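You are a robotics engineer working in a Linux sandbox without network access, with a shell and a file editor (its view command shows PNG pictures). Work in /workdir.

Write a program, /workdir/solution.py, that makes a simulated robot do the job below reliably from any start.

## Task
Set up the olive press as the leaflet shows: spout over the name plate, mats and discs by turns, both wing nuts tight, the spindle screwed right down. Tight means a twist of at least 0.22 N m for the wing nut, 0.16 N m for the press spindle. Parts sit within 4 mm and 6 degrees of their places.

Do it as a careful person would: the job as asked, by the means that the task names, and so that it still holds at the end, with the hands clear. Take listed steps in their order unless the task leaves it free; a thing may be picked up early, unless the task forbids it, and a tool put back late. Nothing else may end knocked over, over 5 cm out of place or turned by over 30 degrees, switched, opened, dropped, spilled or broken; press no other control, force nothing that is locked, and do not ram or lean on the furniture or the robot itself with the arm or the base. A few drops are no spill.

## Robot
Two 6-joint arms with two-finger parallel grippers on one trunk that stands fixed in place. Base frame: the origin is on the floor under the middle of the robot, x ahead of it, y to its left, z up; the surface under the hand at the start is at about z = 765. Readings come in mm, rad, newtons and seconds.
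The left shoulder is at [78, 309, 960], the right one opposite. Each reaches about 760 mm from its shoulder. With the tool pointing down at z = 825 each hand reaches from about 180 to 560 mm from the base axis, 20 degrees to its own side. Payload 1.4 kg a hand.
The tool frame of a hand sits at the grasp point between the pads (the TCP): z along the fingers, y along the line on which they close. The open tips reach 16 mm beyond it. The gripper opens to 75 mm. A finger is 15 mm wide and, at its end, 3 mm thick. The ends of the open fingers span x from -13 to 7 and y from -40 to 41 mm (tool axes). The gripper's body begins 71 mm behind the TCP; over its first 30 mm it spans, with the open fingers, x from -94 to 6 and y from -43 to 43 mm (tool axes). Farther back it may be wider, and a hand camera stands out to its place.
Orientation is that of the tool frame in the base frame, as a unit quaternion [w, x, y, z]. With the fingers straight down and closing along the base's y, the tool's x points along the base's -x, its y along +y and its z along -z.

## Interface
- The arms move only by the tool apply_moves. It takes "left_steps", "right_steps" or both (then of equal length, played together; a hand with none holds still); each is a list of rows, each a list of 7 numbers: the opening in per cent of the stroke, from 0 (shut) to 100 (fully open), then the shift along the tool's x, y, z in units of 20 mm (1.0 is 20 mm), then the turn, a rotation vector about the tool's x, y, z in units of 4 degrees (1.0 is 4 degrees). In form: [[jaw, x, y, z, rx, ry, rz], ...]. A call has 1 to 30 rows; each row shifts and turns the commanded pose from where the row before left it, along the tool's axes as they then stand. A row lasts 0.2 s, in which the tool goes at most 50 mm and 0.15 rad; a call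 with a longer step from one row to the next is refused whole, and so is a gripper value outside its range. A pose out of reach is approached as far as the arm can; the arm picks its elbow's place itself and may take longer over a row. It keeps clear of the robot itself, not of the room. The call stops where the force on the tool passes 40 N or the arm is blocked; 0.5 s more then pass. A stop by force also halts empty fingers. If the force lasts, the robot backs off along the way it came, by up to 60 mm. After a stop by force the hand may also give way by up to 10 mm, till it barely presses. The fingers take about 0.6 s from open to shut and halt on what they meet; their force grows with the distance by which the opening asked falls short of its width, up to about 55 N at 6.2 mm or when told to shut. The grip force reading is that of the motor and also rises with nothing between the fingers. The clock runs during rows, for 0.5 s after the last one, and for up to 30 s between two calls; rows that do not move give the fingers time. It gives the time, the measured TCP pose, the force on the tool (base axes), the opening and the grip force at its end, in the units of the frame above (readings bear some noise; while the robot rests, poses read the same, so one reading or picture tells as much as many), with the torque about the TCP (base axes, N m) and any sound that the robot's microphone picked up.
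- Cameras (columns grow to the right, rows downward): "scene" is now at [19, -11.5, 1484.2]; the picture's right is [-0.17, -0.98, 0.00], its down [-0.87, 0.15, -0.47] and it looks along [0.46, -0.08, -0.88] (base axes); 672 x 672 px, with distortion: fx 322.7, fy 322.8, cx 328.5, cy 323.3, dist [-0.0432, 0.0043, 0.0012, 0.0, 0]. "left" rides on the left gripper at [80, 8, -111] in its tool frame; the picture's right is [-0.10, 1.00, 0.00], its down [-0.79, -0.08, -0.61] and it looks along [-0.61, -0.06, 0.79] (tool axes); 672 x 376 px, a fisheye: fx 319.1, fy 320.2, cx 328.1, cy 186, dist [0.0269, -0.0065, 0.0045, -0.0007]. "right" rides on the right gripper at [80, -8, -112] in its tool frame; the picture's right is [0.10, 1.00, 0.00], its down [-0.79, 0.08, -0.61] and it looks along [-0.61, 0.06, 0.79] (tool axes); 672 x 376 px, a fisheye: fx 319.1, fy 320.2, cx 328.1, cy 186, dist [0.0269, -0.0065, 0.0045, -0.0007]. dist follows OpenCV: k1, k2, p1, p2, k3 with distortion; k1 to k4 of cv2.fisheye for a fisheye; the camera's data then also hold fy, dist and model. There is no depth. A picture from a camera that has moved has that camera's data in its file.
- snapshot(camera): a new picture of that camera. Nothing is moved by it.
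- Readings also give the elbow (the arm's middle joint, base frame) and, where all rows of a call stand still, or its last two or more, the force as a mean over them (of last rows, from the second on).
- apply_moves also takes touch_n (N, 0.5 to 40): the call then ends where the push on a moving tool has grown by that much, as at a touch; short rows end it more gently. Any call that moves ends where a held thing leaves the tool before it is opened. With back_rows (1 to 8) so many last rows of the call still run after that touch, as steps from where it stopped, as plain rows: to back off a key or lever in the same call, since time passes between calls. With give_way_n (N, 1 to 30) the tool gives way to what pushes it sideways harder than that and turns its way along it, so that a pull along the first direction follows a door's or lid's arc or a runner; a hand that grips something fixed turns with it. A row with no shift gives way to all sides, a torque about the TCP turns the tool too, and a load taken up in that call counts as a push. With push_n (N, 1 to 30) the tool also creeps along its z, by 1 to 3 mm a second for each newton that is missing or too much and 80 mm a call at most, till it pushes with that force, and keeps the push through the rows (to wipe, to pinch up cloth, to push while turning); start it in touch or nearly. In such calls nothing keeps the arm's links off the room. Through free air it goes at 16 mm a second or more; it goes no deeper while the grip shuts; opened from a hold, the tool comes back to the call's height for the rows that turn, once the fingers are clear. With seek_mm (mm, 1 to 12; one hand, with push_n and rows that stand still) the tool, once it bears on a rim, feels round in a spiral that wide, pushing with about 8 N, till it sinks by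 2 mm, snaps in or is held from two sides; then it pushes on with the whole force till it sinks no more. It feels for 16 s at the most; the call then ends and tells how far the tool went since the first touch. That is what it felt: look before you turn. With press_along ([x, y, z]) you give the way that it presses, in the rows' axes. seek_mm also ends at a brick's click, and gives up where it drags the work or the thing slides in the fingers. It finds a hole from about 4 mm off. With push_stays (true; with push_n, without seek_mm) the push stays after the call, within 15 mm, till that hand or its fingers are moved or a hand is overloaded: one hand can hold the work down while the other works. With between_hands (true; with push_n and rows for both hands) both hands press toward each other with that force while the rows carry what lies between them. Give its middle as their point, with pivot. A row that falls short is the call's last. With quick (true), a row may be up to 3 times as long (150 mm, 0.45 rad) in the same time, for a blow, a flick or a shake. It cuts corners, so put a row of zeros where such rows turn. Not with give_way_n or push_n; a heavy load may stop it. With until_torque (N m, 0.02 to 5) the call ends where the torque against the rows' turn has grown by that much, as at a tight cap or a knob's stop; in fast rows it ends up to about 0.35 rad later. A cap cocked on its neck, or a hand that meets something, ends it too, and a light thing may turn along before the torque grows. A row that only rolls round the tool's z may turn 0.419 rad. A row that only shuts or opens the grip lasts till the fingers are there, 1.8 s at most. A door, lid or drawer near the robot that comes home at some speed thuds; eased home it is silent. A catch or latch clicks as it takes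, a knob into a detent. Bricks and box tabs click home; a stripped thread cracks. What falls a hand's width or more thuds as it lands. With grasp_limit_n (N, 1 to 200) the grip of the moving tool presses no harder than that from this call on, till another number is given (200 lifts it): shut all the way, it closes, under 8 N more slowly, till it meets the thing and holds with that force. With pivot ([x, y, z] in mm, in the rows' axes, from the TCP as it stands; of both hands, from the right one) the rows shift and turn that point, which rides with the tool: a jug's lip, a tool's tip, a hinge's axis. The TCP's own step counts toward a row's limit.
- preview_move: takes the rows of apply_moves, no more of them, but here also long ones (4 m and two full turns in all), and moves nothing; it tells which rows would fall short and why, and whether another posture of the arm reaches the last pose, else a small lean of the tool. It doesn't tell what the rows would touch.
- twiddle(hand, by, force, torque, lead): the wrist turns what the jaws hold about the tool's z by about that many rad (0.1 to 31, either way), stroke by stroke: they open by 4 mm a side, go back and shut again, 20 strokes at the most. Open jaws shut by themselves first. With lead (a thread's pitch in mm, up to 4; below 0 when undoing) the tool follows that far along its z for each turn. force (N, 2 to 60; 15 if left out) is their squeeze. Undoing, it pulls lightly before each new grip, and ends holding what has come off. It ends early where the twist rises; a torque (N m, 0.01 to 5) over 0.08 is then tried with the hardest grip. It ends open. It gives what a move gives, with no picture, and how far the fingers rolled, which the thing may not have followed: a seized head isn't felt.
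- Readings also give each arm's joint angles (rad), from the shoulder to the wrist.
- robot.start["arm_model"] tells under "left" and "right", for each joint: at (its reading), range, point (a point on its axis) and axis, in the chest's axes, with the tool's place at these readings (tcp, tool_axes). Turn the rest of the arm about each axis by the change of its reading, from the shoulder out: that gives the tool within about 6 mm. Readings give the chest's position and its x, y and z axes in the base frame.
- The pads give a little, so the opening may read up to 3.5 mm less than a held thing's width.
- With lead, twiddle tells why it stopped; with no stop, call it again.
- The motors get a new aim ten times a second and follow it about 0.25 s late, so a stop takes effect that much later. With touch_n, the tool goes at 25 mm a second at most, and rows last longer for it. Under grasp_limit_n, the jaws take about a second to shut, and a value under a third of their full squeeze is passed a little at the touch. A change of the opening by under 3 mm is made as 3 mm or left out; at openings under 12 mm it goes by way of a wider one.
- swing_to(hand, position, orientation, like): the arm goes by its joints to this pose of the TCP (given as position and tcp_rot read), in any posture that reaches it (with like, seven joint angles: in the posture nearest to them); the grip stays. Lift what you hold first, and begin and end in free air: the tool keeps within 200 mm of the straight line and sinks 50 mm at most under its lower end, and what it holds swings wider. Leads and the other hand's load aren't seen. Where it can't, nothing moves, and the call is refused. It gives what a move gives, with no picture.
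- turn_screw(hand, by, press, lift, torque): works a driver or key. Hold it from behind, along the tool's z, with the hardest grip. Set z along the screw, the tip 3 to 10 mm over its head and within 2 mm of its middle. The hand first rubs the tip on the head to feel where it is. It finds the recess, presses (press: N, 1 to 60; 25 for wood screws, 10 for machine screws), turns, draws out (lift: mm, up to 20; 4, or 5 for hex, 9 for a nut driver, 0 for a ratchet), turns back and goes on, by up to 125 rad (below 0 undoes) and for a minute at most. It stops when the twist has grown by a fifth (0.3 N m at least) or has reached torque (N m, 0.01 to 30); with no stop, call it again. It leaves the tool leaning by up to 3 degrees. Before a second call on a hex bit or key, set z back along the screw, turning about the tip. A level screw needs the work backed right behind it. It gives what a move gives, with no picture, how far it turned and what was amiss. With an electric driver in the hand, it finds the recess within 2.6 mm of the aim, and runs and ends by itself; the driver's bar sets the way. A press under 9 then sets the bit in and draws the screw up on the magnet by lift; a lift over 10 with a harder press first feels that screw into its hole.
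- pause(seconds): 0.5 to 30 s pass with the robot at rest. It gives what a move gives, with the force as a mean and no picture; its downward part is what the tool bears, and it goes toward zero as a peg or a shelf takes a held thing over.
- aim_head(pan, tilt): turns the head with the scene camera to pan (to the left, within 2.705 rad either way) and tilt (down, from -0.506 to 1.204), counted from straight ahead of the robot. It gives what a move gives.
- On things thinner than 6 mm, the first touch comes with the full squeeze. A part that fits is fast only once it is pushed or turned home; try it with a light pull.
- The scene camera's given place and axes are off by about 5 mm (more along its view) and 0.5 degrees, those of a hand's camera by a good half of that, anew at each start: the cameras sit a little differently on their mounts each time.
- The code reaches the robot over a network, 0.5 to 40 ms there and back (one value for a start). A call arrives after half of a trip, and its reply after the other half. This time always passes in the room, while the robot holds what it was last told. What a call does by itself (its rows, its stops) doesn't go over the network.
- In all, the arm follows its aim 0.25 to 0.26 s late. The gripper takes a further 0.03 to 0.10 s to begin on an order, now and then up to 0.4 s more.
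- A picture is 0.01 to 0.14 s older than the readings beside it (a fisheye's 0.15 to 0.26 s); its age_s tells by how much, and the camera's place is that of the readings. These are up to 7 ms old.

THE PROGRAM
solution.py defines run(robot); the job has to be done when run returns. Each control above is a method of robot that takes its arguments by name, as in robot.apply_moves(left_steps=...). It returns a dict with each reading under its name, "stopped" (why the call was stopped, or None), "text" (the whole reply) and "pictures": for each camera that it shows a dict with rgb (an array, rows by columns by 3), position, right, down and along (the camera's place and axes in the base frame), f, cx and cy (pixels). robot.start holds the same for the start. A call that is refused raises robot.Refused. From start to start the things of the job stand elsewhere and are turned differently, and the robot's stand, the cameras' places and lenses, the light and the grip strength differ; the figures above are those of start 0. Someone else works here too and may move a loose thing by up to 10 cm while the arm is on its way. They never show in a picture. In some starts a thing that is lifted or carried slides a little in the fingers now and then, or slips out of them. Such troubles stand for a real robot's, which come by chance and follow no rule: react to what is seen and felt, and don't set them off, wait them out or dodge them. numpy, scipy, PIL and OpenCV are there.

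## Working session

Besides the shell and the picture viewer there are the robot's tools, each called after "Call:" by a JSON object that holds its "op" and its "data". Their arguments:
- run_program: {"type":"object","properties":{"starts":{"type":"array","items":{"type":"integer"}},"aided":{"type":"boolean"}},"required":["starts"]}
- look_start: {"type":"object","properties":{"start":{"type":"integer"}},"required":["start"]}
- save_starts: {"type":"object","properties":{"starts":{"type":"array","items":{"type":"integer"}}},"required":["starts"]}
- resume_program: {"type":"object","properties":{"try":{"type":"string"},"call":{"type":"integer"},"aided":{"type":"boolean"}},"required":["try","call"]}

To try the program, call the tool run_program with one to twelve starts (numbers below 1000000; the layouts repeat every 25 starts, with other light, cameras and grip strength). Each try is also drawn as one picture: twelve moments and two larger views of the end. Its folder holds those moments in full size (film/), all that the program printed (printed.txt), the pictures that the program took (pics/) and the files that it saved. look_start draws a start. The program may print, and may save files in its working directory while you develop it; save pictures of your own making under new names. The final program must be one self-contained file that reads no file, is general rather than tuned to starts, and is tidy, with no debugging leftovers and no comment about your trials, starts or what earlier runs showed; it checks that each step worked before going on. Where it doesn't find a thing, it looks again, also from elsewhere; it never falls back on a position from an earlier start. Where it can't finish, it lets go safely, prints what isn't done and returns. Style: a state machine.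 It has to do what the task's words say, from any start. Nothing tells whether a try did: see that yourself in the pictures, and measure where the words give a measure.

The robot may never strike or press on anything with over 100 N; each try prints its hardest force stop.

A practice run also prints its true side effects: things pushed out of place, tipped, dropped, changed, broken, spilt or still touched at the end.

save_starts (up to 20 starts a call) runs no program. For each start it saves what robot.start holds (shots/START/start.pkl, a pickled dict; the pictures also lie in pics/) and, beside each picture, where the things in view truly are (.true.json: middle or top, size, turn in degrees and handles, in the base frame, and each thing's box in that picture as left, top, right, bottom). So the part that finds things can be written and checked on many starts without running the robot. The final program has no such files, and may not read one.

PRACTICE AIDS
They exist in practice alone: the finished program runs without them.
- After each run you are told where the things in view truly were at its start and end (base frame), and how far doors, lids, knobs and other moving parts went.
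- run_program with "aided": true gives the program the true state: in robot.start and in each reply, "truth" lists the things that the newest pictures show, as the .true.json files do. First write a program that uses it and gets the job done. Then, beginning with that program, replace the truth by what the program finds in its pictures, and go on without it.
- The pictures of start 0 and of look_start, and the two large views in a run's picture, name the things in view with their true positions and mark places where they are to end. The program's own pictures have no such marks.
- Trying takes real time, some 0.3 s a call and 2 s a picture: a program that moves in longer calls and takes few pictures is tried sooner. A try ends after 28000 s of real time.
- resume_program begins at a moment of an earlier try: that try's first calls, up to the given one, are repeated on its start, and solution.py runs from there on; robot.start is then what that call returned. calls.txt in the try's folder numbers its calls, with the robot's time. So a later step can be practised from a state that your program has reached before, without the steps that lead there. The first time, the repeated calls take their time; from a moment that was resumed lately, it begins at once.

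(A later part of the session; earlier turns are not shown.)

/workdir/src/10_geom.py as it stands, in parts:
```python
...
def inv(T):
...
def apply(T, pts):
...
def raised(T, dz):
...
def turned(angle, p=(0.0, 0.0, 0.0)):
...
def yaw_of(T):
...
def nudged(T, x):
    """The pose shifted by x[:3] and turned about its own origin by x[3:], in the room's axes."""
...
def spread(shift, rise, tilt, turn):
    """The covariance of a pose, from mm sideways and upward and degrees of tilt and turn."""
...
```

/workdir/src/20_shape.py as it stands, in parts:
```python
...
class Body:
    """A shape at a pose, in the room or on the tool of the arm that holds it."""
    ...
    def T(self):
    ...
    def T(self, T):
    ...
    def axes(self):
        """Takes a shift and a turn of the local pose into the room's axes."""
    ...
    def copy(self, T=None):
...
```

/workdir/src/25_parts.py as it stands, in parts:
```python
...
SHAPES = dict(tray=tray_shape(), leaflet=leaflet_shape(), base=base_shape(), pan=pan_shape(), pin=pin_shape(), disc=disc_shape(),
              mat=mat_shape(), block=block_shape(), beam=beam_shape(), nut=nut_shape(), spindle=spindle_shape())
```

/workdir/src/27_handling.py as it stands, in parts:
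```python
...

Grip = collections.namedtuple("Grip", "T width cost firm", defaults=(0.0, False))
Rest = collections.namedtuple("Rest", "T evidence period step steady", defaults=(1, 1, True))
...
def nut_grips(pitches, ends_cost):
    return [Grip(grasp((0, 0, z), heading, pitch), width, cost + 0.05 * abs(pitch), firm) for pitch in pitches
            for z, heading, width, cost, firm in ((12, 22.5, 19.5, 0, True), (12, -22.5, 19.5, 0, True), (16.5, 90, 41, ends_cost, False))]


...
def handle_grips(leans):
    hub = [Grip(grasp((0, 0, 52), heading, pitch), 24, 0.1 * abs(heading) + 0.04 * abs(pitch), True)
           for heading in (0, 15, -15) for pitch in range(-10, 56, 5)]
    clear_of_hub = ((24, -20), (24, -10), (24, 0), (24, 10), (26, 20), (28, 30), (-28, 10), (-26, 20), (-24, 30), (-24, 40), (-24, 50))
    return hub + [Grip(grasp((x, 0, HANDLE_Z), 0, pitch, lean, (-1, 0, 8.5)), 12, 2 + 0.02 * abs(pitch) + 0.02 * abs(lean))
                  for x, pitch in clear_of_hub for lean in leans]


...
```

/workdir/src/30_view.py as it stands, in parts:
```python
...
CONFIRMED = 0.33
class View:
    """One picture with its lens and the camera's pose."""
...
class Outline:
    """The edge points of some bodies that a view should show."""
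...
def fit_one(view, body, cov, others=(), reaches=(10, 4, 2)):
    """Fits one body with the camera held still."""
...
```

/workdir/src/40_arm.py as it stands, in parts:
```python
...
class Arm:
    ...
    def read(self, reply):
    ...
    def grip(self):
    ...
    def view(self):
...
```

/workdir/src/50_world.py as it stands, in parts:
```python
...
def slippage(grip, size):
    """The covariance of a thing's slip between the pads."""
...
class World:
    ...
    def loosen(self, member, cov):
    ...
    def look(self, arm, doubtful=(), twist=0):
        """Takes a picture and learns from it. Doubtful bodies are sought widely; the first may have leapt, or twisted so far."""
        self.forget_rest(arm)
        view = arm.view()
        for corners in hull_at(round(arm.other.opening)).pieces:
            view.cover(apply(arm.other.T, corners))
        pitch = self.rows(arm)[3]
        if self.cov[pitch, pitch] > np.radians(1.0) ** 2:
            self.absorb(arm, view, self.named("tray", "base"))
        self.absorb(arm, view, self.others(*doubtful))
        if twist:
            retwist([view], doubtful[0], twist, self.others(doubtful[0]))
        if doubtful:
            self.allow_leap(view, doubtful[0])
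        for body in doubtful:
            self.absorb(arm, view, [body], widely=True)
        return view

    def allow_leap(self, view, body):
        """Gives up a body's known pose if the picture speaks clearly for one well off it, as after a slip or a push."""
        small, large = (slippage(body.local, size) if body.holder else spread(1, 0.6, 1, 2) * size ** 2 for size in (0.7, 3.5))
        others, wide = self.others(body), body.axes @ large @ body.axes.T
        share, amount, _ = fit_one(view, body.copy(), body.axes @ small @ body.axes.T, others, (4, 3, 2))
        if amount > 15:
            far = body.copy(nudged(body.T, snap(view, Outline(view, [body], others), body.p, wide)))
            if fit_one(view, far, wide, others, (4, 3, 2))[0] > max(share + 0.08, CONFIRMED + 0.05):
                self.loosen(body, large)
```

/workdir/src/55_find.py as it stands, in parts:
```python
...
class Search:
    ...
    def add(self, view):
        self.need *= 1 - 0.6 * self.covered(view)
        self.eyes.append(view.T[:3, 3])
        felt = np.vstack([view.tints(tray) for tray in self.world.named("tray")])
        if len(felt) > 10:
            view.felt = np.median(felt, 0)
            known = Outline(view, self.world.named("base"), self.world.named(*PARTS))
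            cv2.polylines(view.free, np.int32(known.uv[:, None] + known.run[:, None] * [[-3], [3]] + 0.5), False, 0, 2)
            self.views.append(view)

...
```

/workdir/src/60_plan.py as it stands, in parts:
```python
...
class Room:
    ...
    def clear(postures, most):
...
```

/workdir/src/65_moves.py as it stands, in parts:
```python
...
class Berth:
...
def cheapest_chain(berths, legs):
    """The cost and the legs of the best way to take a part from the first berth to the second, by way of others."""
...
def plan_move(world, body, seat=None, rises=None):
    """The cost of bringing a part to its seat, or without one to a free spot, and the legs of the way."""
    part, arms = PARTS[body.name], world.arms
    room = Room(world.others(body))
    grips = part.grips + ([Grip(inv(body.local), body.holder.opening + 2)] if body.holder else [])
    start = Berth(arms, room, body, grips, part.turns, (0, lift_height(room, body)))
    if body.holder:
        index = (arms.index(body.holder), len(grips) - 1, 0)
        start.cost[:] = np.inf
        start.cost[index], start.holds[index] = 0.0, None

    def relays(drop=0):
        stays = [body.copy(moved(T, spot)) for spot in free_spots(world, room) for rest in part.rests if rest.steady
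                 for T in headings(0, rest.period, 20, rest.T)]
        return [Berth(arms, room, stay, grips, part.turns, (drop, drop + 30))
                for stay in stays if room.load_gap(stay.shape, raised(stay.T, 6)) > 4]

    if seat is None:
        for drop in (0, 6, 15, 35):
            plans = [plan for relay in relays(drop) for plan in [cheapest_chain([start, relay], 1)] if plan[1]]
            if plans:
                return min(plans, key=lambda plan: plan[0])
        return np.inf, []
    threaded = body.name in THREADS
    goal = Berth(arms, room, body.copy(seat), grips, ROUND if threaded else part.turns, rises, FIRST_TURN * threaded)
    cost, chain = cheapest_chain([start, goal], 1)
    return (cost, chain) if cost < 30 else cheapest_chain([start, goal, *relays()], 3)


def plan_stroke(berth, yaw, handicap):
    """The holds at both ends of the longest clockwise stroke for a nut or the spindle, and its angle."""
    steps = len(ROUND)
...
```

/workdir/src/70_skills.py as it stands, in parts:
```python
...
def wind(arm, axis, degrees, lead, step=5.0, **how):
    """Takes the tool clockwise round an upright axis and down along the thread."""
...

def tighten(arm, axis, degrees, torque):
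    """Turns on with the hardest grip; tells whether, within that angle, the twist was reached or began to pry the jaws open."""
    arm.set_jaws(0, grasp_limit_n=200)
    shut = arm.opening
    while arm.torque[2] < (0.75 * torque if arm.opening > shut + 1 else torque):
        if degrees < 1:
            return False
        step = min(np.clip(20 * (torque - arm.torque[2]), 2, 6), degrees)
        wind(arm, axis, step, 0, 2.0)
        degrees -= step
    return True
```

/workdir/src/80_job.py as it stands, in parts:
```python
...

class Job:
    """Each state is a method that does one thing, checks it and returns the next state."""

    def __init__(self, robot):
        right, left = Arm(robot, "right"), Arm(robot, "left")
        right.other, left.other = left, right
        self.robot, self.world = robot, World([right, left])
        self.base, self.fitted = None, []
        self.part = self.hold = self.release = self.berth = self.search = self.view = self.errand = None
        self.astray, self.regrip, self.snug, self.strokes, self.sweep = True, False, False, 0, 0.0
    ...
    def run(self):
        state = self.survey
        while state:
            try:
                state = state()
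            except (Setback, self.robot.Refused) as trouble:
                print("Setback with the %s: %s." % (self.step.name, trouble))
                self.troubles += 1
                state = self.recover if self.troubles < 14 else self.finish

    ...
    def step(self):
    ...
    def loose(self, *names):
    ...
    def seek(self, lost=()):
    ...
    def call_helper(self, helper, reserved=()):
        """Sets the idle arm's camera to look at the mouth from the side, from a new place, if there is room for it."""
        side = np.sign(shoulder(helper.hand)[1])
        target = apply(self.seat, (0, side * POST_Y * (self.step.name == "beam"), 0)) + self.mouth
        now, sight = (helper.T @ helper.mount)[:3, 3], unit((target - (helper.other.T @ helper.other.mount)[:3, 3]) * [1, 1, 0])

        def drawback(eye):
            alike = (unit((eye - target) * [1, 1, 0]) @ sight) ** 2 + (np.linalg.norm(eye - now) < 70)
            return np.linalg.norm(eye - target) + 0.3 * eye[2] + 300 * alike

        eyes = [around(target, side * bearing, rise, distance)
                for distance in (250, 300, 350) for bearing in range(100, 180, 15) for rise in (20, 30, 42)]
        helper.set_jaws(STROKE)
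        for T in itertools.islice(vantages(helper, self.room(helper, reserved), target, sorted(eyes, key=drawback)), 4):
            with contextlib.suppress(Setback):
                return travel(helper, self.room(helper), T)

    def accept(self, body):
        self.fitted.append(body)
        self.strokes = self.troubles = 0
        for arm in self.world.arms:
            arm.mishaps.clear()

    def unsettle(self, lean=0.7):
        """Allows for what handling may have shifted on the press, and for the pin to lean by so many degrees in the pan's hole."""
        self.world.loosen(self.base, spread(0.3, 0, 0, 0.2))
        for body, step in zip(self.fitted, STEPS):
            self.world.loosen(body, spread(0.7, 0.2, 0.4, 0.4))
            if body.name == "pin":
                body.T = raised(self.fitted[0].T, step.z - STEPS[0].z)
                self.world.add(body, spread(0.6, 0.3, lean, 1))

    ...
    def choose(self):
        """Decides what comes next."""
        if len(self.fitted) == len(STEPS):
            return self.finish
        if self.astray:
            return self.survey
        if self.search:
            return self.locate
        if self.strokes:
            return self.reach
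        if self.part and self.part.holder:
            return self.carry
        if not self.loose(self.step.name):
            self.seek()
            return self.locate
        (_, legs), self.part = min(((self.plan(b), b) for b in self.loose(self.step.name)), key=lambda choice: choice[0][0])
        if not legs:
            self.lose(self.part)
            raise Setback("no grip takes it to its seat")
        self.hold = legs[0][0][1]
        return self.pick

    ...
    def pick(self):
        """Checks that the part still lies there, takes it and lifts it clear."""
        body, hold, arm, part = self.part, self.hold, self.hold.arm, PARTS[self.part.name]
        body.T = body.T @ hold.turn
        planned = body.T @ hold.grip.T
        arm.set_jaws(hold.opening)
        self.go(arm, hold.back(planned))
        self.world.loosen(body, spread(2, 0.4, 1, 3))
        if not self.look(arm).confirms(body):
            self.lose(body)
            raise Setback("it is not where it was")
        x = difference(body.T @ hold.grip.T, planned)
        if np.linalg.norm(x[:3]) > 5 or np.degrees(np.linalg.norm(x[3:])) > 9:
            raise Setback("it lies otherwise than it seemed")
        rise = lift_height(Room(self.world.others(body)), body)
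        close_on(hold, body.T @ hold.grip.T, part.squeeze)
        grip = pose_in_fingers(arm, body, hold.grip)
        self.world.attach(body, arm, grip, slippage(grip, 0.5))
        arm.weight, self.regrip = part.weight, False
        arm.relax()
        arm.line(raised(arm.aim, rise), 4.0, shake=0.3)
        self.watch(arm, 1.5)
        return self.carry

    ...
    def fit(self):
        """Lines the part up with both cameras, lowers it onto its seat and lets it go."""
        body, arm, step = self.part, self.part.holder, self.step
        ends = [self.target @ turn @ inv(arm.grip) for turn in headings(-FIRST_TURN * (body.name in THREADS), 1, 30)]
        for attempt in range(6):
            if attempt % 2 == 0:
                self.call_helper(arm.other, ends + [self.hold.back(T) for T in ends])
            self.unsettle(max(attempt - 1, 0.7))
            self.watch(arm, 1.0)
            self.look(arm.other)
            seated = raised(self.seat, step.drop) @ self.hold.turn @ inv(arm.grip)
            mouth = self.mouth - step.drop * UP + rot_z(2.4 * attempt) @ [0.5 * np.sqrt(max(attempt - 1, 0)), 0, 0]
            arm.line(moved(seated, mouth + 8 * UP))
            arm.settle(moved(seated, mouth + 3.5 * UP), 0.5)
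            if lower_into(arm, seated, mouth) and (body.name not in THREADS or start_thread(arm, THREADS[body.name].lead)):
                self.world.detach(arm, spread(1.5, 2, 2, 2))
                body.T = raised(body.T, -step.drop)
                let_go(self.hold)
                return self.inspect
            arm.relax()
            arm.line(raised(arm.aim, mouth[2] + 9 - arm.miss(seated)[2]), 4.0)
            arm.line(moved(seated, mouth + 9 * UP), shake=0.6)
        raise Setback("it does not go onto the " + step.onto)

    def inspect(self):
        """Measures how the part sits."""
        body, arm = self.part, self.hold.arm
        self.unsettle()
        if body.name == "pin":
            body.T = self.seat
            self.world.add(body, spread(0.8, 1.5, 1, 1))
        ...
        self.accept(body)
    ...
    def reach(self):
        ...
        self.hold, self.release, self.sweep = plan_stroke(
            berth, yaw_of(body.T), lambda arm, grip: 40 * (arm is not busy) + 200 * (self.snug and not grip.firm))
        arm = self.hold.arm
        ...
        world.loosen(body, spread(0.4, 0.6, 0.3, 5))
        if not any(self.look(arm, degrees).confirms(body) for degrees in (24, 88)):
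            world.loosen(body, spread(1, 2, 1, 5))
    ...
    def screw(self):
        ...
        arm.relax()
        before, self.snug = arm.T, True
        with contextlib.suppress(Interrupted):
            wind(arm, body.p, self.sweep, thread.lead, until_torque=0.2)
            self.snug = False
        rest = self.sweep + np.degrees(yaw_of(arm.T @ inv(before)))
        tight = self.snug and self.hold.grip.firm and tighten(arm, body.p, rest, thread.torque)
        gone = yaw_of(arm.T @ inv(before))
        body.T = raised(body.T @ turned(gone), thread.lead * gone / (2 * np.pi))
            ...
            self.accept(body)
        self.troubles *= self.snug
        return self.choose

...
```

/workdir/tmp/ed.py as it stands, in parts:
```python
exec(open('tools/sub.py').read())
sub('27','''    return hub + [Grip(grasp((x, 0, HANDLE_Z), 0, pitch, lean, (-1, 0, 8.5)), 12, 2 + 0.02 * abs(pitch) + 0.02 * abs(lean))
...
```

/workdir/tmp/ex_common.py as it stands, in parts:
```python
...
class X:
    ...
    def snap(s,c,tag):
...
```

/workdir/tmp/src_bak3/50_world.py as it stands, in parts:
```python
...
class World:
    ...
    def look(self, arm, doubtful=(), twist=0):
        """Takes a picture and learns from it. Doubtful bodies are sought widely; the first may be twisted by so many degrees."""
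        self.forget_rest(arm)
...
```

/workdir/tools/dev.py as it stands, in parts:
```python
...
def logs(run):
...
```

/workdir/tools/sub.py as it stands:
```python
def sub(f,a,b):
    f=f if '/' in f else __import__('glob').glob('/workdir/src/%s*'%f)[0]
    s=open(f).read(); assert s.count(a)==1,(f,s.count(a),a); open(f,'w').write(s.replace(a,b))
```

View /workdir/tmp/m.png

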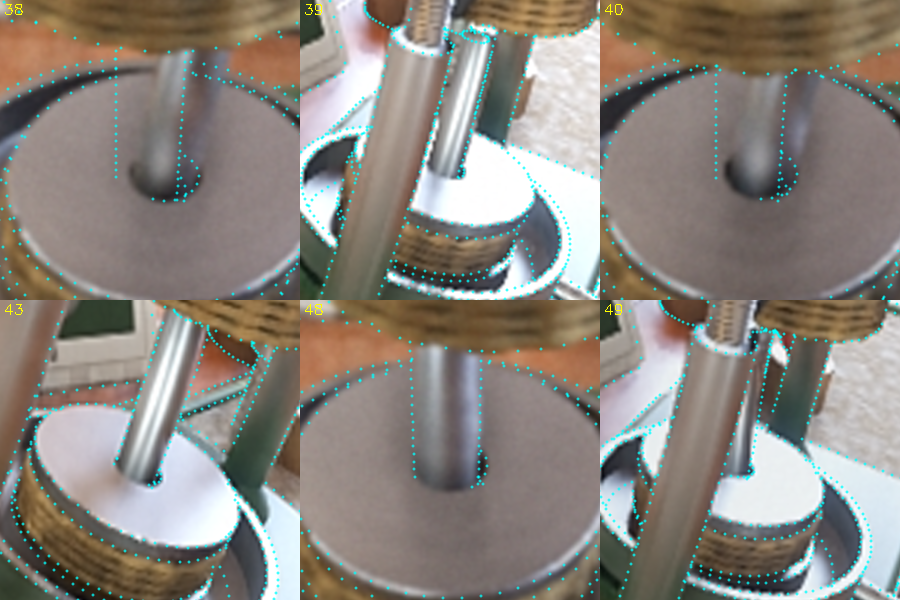

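```bash
cd /workdir && cat > tmp/pin2.py <<'E'
exec(open('/workdir/tools/dev.py').read())
for r in sys.argv[1:]:
    L=logs(r); out=[]; G=[]
    for i,d in enumerate(L[:80]):
        if 'bodies' not in d: continue
        B=[Body(n,SHAPES[n],T) for n,T in d['bodies']]; g=lambda n:[b for b in B if b.name==n]
        t=[t for t in d['truth'] or [] if t['name']=='centre pin']; tb=[t for t in d['truth'] or [] if t['name']=='olive press base']
        if not g('pin') or not t or np.linalg.norm((inv(g('base')[0].T)@g('pin')[0].T)[:3,3]-[0,0,35.9])>5: continue
        v=View(dict(d['pic'],rgb=cv2.imdecode(d['pic']['rgb'],1))); v.T=d['T']; v.free=np.unpackbits(d['free']).reshape(v.free.shape)
        pin=g('pin')[0]; pin.T=raised(g('pan')[0].T,3.5); others=[b for b in B if b is not pin]
        s0,a0,_=fit_one(v,pin.copy(),spread(0.7,0.4,0.7,1),others,(4,3,2))
        if a0<8: continue
        wide=spread(0.7,0.4,5,1); far=pin.copy(nudged(pin.T,snap(v,Outline(v,[pin],others),pin.p,wide))); s1,a1,_=fit_one(v,far,wide,others,(4,3,2))
        D=np.linalg.norm(v.T[:3,3]-apply(pin.T,[0,0,72])); G.append((D<220,s1-s0))
        if s1-s0>0.05 or t[0]['tilt']>3: print(r[-3:],i,'d%.0f %.2f/%d -> %.2f/%d'%(D,s0,a0,s1,a1),(apply(far.T,[0,0,72])-apply(pin.T,[0,0,72]))[:2].round(1),'true',t[0]['tilt'],2*(np.array(t[0]['centre'][:2])-tb[0]['centre'][:2]))
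E
OMP_NUM_THREADS=1 python tmp/pin2.py 034_start{108,109,115,118,123,128,141,142} 033_start102 033_start122
```

```text
108 48 d303 0.39/10 -> 0.48/10 [-4.  -1.3] true 0 [ 0. -2.]
108 52 d152 0.60/19 -> 0.75/14 [ 8.9 -5. ] true 0 [ 0. -2.]
108 53 d302 0.39/10 -> 0.48/14 [-2.4  3. ] true 0 [ 0. -2.]
108 59 d346 0.57/11 -> 0.65/9 [0.7 8.4] true 0 [ 0. -2.]
109 27 d302 0.48/20 -> 0.54/20 [0.  9.7] true 0 [ 2. -2.]
109 28 d301 0.35/8 -> 0.64/4 [ 7.3 -2.4] true 0 [ 2. -2.]
109 38 d153 0.59/16 -> 0.65/19 [-4.6  5.2] true 0 [ 2. -2.]
109 44 d148 0.71/16 -> 0.77/14 [ 1.1 -4.4] true 1 [ 2. -2.]
115 26 d300 0.45/29 -> 0.54/21 [ 4.5 10.2] true 0 [0. 0.]
115 33 d148 0.62/31 -> 0.69/31 [-7.4  1.7] true 0 [0. 0.]
115 34 d302 0.37/18 -> 0.43/18 [-2.1  6.9] true 0 [0. 0.]
115 44 d285 0.64/19 -> 0.71/19 [ 2.8 -7.6] true 0 [2. 0.]
115 46 d303 0.35/13 -> 0.42/19 [-10.5   2.8] true 0 [2. 0.]
118 33 d301 0.42/8 -> 0.42/8 [0.2 0.5] true 8 [  2. -10.]
118 34 d139 0.44/45 -> 0.73/46 [ 1.8 -9.9] true 8 [  2. -10.]
118 38 d156 0.25/19 -> 0.32/20 [  4.  -10.6] true 8 [  2. -10.]
118 39 d300 0.59/25 -> 0.66/17 [ 2.7 -0.9] true 8 [  2. -10.]
118 40 d151 0.25/16 -> 0.34/16 [ 1.9 -8.5] true 9 [  4. -10.]
118 41 d300 0.59/17 -> 0.76/9 [5.2 2.6] true 9 [  4. -10.]
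118 42 d152 0.29/17 -> 0.30/17 [ 2.1 -2.5] true 11 [ 8. -8.]
118 43 d250 0.46/23 -> 0.71/23 [ 4.3 -0.8] true 11 [ 8. -8.]
118 44 d150 0.38/18 -> 0.45/18 [ 1.4 -2.9] true 11 [10. -8.]
118 45 d250 0.43/22 -> 0.67/22 [ 7.5 -5.3] true 11 [10. -8.]
118 46 d148 0.33/20 -> 0.53/20 [ 7.1 -7.4] true 11 [10. -8.]
118 47 d295 0.53/21 -> 0.49/11 [ 2.4 -1.7] true 11 [10. -8.]
118 48 d150 0.42/18 -> 0.44/19 [ 9.6 -0.4] true 11 [12.  0.]
118 49 d295 0.42/22 -> 0.52/11 [ 3.  -3.8] true 11 [12.  0.]
118 50 d295 0.48/17 -> 0.74/8 [ 3.5 -2.1] true 0 [2. 0.]
118 52 d418 0.47/9 -> 0.75/4 [3.  5.2] true 0 [2. 0.]
123 24 d320 0.40/9 -> 0.48/9 [ 4.  -0.8] true 0 [ 2. -2.]
123 27 d300 0.55/32 -> 0.60/32 [-1.3  8.2] true 0 [ 2. -2.]
123 32 d153 0.64/32 -> 0.70/34 [-3.9  0.9] true 0 [ 0. -2.]
123 33 d302 0.43/20 -> 0.63/11 [5.5 3.4] true 0 [ 0. -2.]
123 46 d302 0.48/9 -> 0.53/9 [3.6 3.6] true 1 [ 0. -2.]
123 57 d299 0.70/12 -> 0.76/10 [15.  -2.1] true 0 [ 0. -2.]
128 19 d229 0.46/46 -> 0.56/43 [14.5 11. ] true 0 [0. 0.]
128 45 d301 0.67/12 -> 0.72/11 [2.2 1.6] true 1 [ 0. -2.]
141 24 d329 0.45/27 -> 0.50/27 [-0.6  5.6] true 0 [2. 0.]
141 26 d305 0.56/32 -> 0.61/31 [-0.5  8.3] true 0 [2. 0.]
141 32 d302 0.45/20 -> 0.52/20 [2.2 6.9] true 0 [2. 0.]
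141 37 d157 0.56/27 -> 0.62/28 [ 6.8 -3.4] true 0 [2. 0.]
142 19 d235 0.53/46 -> 0.59/42 [9.2 8.1] true 0 [0. 0.]
142 44 d153 0.53/18 -> 0.59/20 [-3.6  0.9] true 0 [2. 0.]
102 20 d302 0.47/32 -> 0.60/31 [-0.3  8.5] true 0 [2. 0.]
102 44 d303 0.40/13 -> 0.49/15 [-4.7 -1.8] true 0 [2. 0.]
102 50 d302 0.45/17 -> 0.53/18 [4.7 3.2] true 0 [2. 0.]
122 16 d288 0.61/35 -> 0.70/35 [3.4 0.7] true 0 [ 2. -2.]
122 21 d298 0.63/25 -> 0.73/22 [ 4.5 -6.1] true 0 [ 2. -2.]
122 23 d298 0.64/24 -> 0.73/21 [ 4. -4.] true 0 [ 2. -2.]
122 30 d301 0.56/8 -> 0.61/8 [-0.7  2.7] true 0 [ 0. -2.]
122 37 d304 0.66/20 -> 0.74/19 [3.  1.4] true 0 [ 0. -2.]
122 41 d154 0.69/22 -> 0.75/24 [-2.9  1.3] true 0 [ 0. -2.]
122 42 d300 0.50/12 -> 0.58/11 [-1.8  3.1] true 0 [ 0. -2.]
122 43 d300 0.45/9 -> 0.50/9 [3.6 4.1] true 0 [ 0. -2.]
```

```bash
cd /workdir && python - <<'E'
exec(open('tools/sub.py').read())
sub('50','''        if doubtful:
            self.allow_leap(view, doubtful[0])
        for body in doubtful:
''','''        for body in doubtful:
            self.allow_leap(view, body)
''')
sub('50','the first may have leapt, or twisted so far.','the first may be twisted by so many degrees.')
sub('50','''        small, large = (slippage(body.local, size) if body.holder else spread(1, 0.6, 1, 2) * size ** 2 for size in (0.7, 3.5))
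        others, wide = self.others(body), body.axes @ large @ body.axes.T
        share, amount, _ = fit_one(view, body.copy(), body.axes @ small @ body.axes.T, others, (4, 3, 2))
        if amount > 15:
            far = body.copy(nudged(body.T, snap(view, Outline(view, [body], others), body.p, wide)))
            if fit_one(view, far, wide, others, (4, 3, 2))[0] > max(share + 0.08, CONFIRMED + 0.05):
                self.loosen(body, large)
''','''        leap = slippage(body.local, 3.5) if body.holder else spread(1, 1.5, 5, 4) if body.name == "pin" else spread(3.5, 2, 3.5, 7)
        others, wide = self.others(body), body.axes @ leap @ body.axes.T
        share, amount, _ = fit_one(view, body.copy(), wide / 25, others, (4, 3, 2))
        if amount > 15:
            far = body.copy(nudged(body.T, snap(view, Outline(view, [body], others), body.p, wide)))
            far_share, far_amount, _ = fit_one(view, far, wide, others, (4, 3, 2))
            gain = (far_share - CONFIRMED) * far_amount - (share - CONFIRMED) * amount
            if gain > 4.5 and far_share > max(share + 0.08, CONFIRMED + 0.05):
                self.loosen(body, leap)
''')
sub('80','''    def unsettle(self, lean=0.7):
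        """Allows for what handling may have shifted on the press, and for the pin to lean by so many degrees in the pan's hole."""''','''    def unsettle(self, lean):
        """Allows for what handling may have shifted on the press; given a lean, takes the pin as upright within so many degrees."""''')
sub('80','''            if body.name == "pin":
                body.T = raised''','''            if body.name == "pin" and lean:
                body.T = raised''')
sub('80','for attempt in range(6):','for attempt, (lean, twist) in enumerate(((0, 0), (0, 0), (5, 0), (5, 1), (1, -1), (5, 0))):')
sub('80','self.unsettle(max(attempt - 1, 0.7))','self.unsettle(lean)')
sub('80','seated = raised(self.seat, step.drop) @ self.hold.turn','seated = raised(self.seat, step.drop) @ turned(np.radians(twist)) @ self.hold.turn')
sub('80','        self.unsettle()\n','        self.unsettle(0.7)\n')
sub('80','for bearing in range(100, 180, 15)','for bearing in range(112, 180, 12)')
# nut grips
sub('27','Grip = collections.namedtuple("Grip", "T width cost firm", defaults=(0.0, False))','Grip = collections.namedtuple("Grip", "T width cost firmness", defaults=(0.0, 0.0))')
sub('27','''width, cost + 0.05 * abs(pitch), firm) for pitch in pitches
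            for z, heading, width, cost, firm in ((12, 22.5, 19.5, 0, True), (12, -22.5, 19.5, 0, True), (16.5, 90, 41, ends_cost, False))]''','''width, cost + 0.05 * abs(pitch), firmness) for pitch in pitches
            for z, heading, width, cost, firmness in ((12, 22.5, 19.5, 0, 0.7), (12, -22.5, 19.5, 0, 1), (16.5, 90, 41, ends_cost, 0))]''')
sub('27','0.04 * abs(pitch), True)','0.04 * abs(pitch), 1)')
sub('80','200 * (self.snug and not grip.firm))','250 * self.snug * (1 - grip.firmness))')
sub('80','self.hold.grip.firm and tighten','self.hold.grip.firmness and tighten')
sub('80','for degrees in (24, 88)):','for degrees in (24, 88)[self.snug:]):')
sub('70','np.clip(20 * (torque - arm.torque[2]), 2, 6)','np.clip(12 * (torque - arm.torque[2]), 1.5, 4)')
sub('55','''        self.eyes.append(view.T[:3, 3])
''','''        self.eyes.append(view.T[:3, 3])
        self.maps.clear()
''')
E
grep -n 'firm' src/*.py tools/*.py tmp/harness.py | cut -c1-120; cat tmp/hv.py; sed -n '/^def spread/,/^$/p' src/10_geom.py
```

```text
src/27_handling.py:5:Grip = collections.namedtuple("Grip", "T width cost firmness", defaults=(0.0, 0.0))
src/27_handling.py:47:    return [Grip(grasp((0, 0, z), heading, pitch), width, cost + 0.05 * abs(pitch), firmness) for 
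src/27_handling.py:48:            for z, heading, width, cost, firmness in ((12, 22.5, 19.5, 0, 0.7), (12, -22.5, 19.5, 
src/30_view.py:71:    def confirms(self, body):
src/50_world.py:81:        """Corrects the arm's errors and the poses by those of the bodies that the picture confirms."
src/80_job.py:232:        if not self.look(arm).confirms(body):
src/80_job.py:266:        if not self.look(arm).confirms(self.part):
src/80_job.py:302:        if not any(view.confirms(body) for view in views):
src/80_job.py:324:            berth, yaw_of(body.T), lambda arm, grip: 40 * (arm is not busy) + 250 * self.snug * (1 - g
src/80_job.py:330:        if not any(self.look(arm, degrees).confirms(body) for degrees in (24, 88)[self.snug:]):
src/80_job.py:333:            if not self.look(arm.other, 88).confirms(body):
src/80_job.py:356:        tight = self.snug and self.hold.grip.firmness and tighten(arm, body.p, rest, thread.torque)
# helper vantage statistics over logged fit states
exec(open('tools/st.py').read())
import re
def trial(j,far):
    body, arm = j.part, j.part.holder; helper=arm.other
    ends = [j.target @ turn @ inv(arm.grip) for turn in headings(-FIRST_TURN * (body.name in THREADS), 1, 30)]
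    got=[]
    G=globals(); tr=G['travel']; G['travel']=lambda a,r,T:(got.append(T),route(a,r,T)); helper.set_jaws=lambda *a:None
    try: j.call_helper(helper, ends + [j.hold.back(T) for T in ends])
    except Setback as e: return 'NOWAY'
    finally: G['travel']=tr
    if not got: return 'NONE'
    v=(got[0]@helper.mount)[:3,3]-j.seat[:3,3]-j.mouth; s=(arm.T@arm.mount)[:3,3]-j.seat[:3,3]-j.mouth
    return '%d/%d'%(np.linalg.norm(v),np.degrees(np.arccos(unit(v*[1,1,0])@unit(s*[1,1,0]))))
for run in sys.argv[1:]:
    d=sorted(glob.glob('/workdir/runs/*%s*/'%run))[-1]; S=pickle.load(open(d+'states.pkl','rb')); out=[]; seen=set()
    for k in S:
        if k[1]=='fit':
            j=state(run,k[0],'fit')
            if len(j.fitted) in seen: continue
            seen.add(len(j.fitted)); out.append(j.step.name[:2]+j.part.holder.hand[0]+trial(j,0))
    print(run[-3:],*out,flush=True)
def spread(shift, rise, tilt, turn):
    """The covariance of a pose, from mm sideways and upward and degrees of tilt and turn."""
    return np.diag(np.r_[shift, shift, rise, np.radians([tilt, tilt, turn])] ** 2)
```

```bash
cd /workdir && python - <<'E'
exec(open('tools/sub.py').read())
sub('80','''        before, self.snug = arm.T, True
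        with contextlib.suppress(Interrupted):
            wind(arm, body.p, self.sweep, thread.lead, until_torque=0.2)
            self.snug = False
        rest = self.sweep + np.degrees(yaw_of(arm.T @ inv(before)))
        tight = self.snug and self.hold.grip.firmness and tighten(arm, body.p, rest, thread.torque)
''','''        before, firm, tight = arm.T, self.hold.grip.firmness > 0, False
        if not (self.snug and firm):
            self.snug = not run_down(arm, body.p, self.sweep, thread.lead)
        rest = self.sweep + np.degrees(yaw_of(arm.T @ inv(before)))
        if self.snug and firm:
            tight, self.snug = tighten(arm, body.p, rest, thread.torque), rest < 60
''')
sub('80','''        self.troubles *= self.snug
''','''        if not self.snug:
            self.troubles = 0
''')
sub('70','''def tighten(''','''def run_down(arm, axis, degrees, lead):
    """Turns the nut or the spindle in one go; tells whether it ran freely all the way."""
    with contextlib.suppress(Interrupted):
        wind(arm, axis, degrees, lead, until_torque=0.2)
        return True
    return False


def tighten(''')
E
OMP_NUM_THREADS=1 python tmp/hv.py 034_start{108,118,128,141}; cat tmp/dr.py
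```

```text
108 par300/92 pir300/92 mar299/82 dil300/80 mar300/82 dil250/68 mal300/90 blr249/61 ber270/118 nur299/97 nur299/85 spr300/99
118 par249/71 pir299/90 mar299/61 dil299/94 mar300/60 dil299/86 mal250/71 blr300/94 ber270/118 nur299/97 nur299/90 spr300/90
128 pal249/76 pir299/93 mar249/69 dil299/93 mar300/80 dil300/90 mal299/93 blr300/88 ber317/82 nur300/90 nur299/94 spr299/89
141 par300/78 pir300/78 mar300/80 dil249/68 mal249/68 dil249/67 mal300/91 blr250/74 ber270/109 nur299/98 nur299/88 spr250/104
exec(open('/workdir/tmp/pl.py').read().replace("__name__=='__main__'","0"))
rng=np.random.default_rng(0)
for k,ri in [('nut',1),('nut',0),('pin',1),('block',1),('block',2),('beam',2),('beam',1),('disc',0),('mat',0),('pan',0),('spindle',1)]:
    if len(sys.argv)>1 and k not in sys.argv[1]: continue
    out='%s %d:'%(k,ri)
    for n in range(8):
        W,B=build(10); fitted=[]
        for st in STEPS:
            seat=B.T@pose(p=(0,st.y,st.z)); b=[b for b in W.named(st.name) if b not in fitted][0]
            if st.name==k: break
            b.T=raised(seat,-THREADS[st.name].length) if st.name in THREADS else seat; fitted.append(b)
        on=[x for x in [B]+fitted if x.name==st.onto][0]; room=Room(W.others(b))
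        while 1:
            p=np.array([rng.uniform(280,600),rng.uniform(-350,250),TABLE]); p[2]+=FELT*(room.distance(p[None]+4*UP)<0)
            b.T=moved(turned(rng.uniform(0,6.28))@PARTS[k].rests[ri].T,p)
            if room.load_gap(b.shape,raised(b.T,4))>2: break
        t0=time.time(); c,ch=plan_move(W,b,seat,(st.drop,on.p[2]+st.mouth-seat[2,3]+HOVER)); out+=' %d,%d:%.0f/%d%s'%(*p[:2],c,len(ch),' T%d'%(time.time()-t0)*(time.time()-t0>15))
    print(out,flush=True)
```

```bash
cd /workdir && time OMP_NUM_THREADS=1 python tmp/dr.py; grep -h -A12 'left the tool' runs/0{25,26,28,33,34}*/log.txt | grep -E 'found' | cut -c1-60 | sed 's/  */ /g; s/found//' | tr '\n' ';'
```

```text
nut 1: 474,87:63/2 554,-329:inf/0 336,167:38/1 375,-96:32/1 319,52:inf/0 593,61:inf/0 435,183:30/1 394,-7:60/2
nut 0: 356,175:14/1 387,-259:14/1 534,-211:inf/0 343,215:14/1 313,27:14/1 416,22:14/1 583,-73:inf/0 439,-32:inf/0
pin 1: 327,233:25/1 390,-91:51/2 372,1:28/1 283,-130:25/1 299,-121:25/1 447,-296:53/2 462,-346:25/1 593,3:inf/0
block 1: 303,-50:32/2 336,-117:32/2 512,-297:34/2 309,-2:32/2 338,227:31/2 415,176:33/2 395,-99:32/2 316,-105:32/2
block 2: 462,-293:26/1 303,-64:14/1 415,1:17/1 450,137:18/1 340,167:21/1 458,-342:16/1 406,245:16/1 328,3:16/1
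beam 2: 314,-78:inf/0 304,-19:inf/0 283,-60:inf/0 307,0:inf/0 338,-97:inf/0 318,-93:inf/0 288,49:inf/0 319,19:inf/0
beam 1: 306,44:32/1 338,-68:28/1 285,-127:28/1 280,29:28/1 307,-80:28/1 373,230:32/1 471,-333:34/1 280,-60:30/1
disc 0: 394,-8:19/1 480,-303:19/1 460,-276:19/1 389,43:20/1 286,-12:19/1 304,-120:19/1 293,-18:19/1 364,215:21/1
mat 0: 383,-59:15/1 461,-292:15/1 334,-53:15/1 475,-300:15/1 366,-128:15/1 336,-61:15/1 378,-125:15/1 381,-32:15/1
pan 0: 355,-22:13/1 293,-1:13/1 384,0:13/1 306,-74:13/1 281,-39:12/1 400,-41:13/1 335,-116:13/1 386,-14:13/1
spindle 1: 456,-333:19/1 398,-52:30/1 559,174:20/1 360,246:19/1 316,-61:30/1 599,-302:31/1 369,-106:19/1 397,2:19/1
  pan [376.7 185.5 773.8] y78 t0.4;  pan [523.6 -3.8 802. ] y-83 t0.4;  pan [336.1 270.2 773.9] y-70 t0.2;  pan [356.2 242. 773.7] y44 t0.2;  pan [424. -59.8 786.9] y-1 t15.1;  mat [386.6 31.7 767.2] y-0 t0.5;  nut [ 451.9 -356.3 772.6] y5 t4.3;  mat [537.2 239.3 783.5] y0 t0.2;  block [ 640.3 -352. 765.7] y-0 t1.0;  nut [ 514.3 -338.9 772.5] y13 t4.6;  spindle [ 501.6 -217.2 780.6] y-149 t76.3;  spindle [ 500.5 -218.5 781.5] y-151 t76.7;  mat [ 425.1 -197.4 779.6] y-0 t9.7;  pan [343.7 246.4 773.7] y78 t0.2;  block [ 504.1 -353.9 772.7] y0 t0.3;
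real	0m37.071s
user	0m36.614s
sys	0m0.448s
```

```bash
cd /workdir && python - <<'E'
exec(open('tools/sub.py').read())
sub('65','''    cost, chain = cheapest_chain([start, goal], 1)
    return (cost, chain) if cost < 30 else cheapest_chain([start, goal, *relays()], 3)
''','''    cost, chain = cheapest_chain([start, goal], 1)
    for drop, good_enough in ((0, 30), (15, np.inf), (35, np.inf)):
        if cost >= good_enough:
            cost, chain = cheapest_chain([start, goal, *relays(drop)], 3)
    return cost, chain
''')
sub('65','def relays(drop=0):','def relays(drop):')
sub('80','''        self.troubles = 0

    def run''','''        self.troubles = self.picks = 0

    def run''')
sub('80','self.strokes = self.troubles = 0','self.strokes = self.troubles = self.picks = 0')
sub('80','''        if not self.loose(self.step.name):
            self.seek()
            return self.locate
''','''        if self.picks >= MOST_TRIES:
            return self.finish
        if not self.loose(self.step.name):
            self.seek()
            return self.locate
''')
sub('80','''        arm.weight, self.regrip = part.weight, False
''','''        arm.weight, self.regrip, self.picks = part.weight, False, self.picks + 1
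''')
sub('80','self.troubles < 14','self.troubles < MOST_TRIES')
sub('80','''class Job:
''','''MOST_TRIES = 14


class Job:
''')
E
time OMP_NUM_THREADS=1 python tmp/dr.py nut,beam,pin; python tools/b.py
```

```text
nut 1: 474,87:63/2 554,-329:inf/0 336,167:38/1 375,-96:32/1 319,52:inf/0 593,61:inf/0 435,183:30/1 394,-7:60/2
nut 0: 356,175:14/1 387,-259:14/1 534,-211:inf/0 343,215:14/1 313,27:14/1 416,22:14/1 583,-73:inf/0 439,-32:inf/0
pin 1: 327,233:25/1 390,-91:51/2 372,1:28/1 283,-130:25/1 299,-121:25/1 447,-296:53/2 462,-346:25/1 593,3:inf/0
beam 2: 303,-50:57/2 309,-2:57/2 598,118:inf/0 303,-64:57/2 328,3:57/2 314,-78:57/2 304,-19:57/2 283,-60:57/2
beam 1: 307,0:32/1 381,183:28/1 338,-97:28/1 318,-93:30/1 417,-267:31/1 367,212:28/1 288,49:28/1 319,19:28/1
real	0m26.186s
user	0m25.587s
sys	0m0.592s
```

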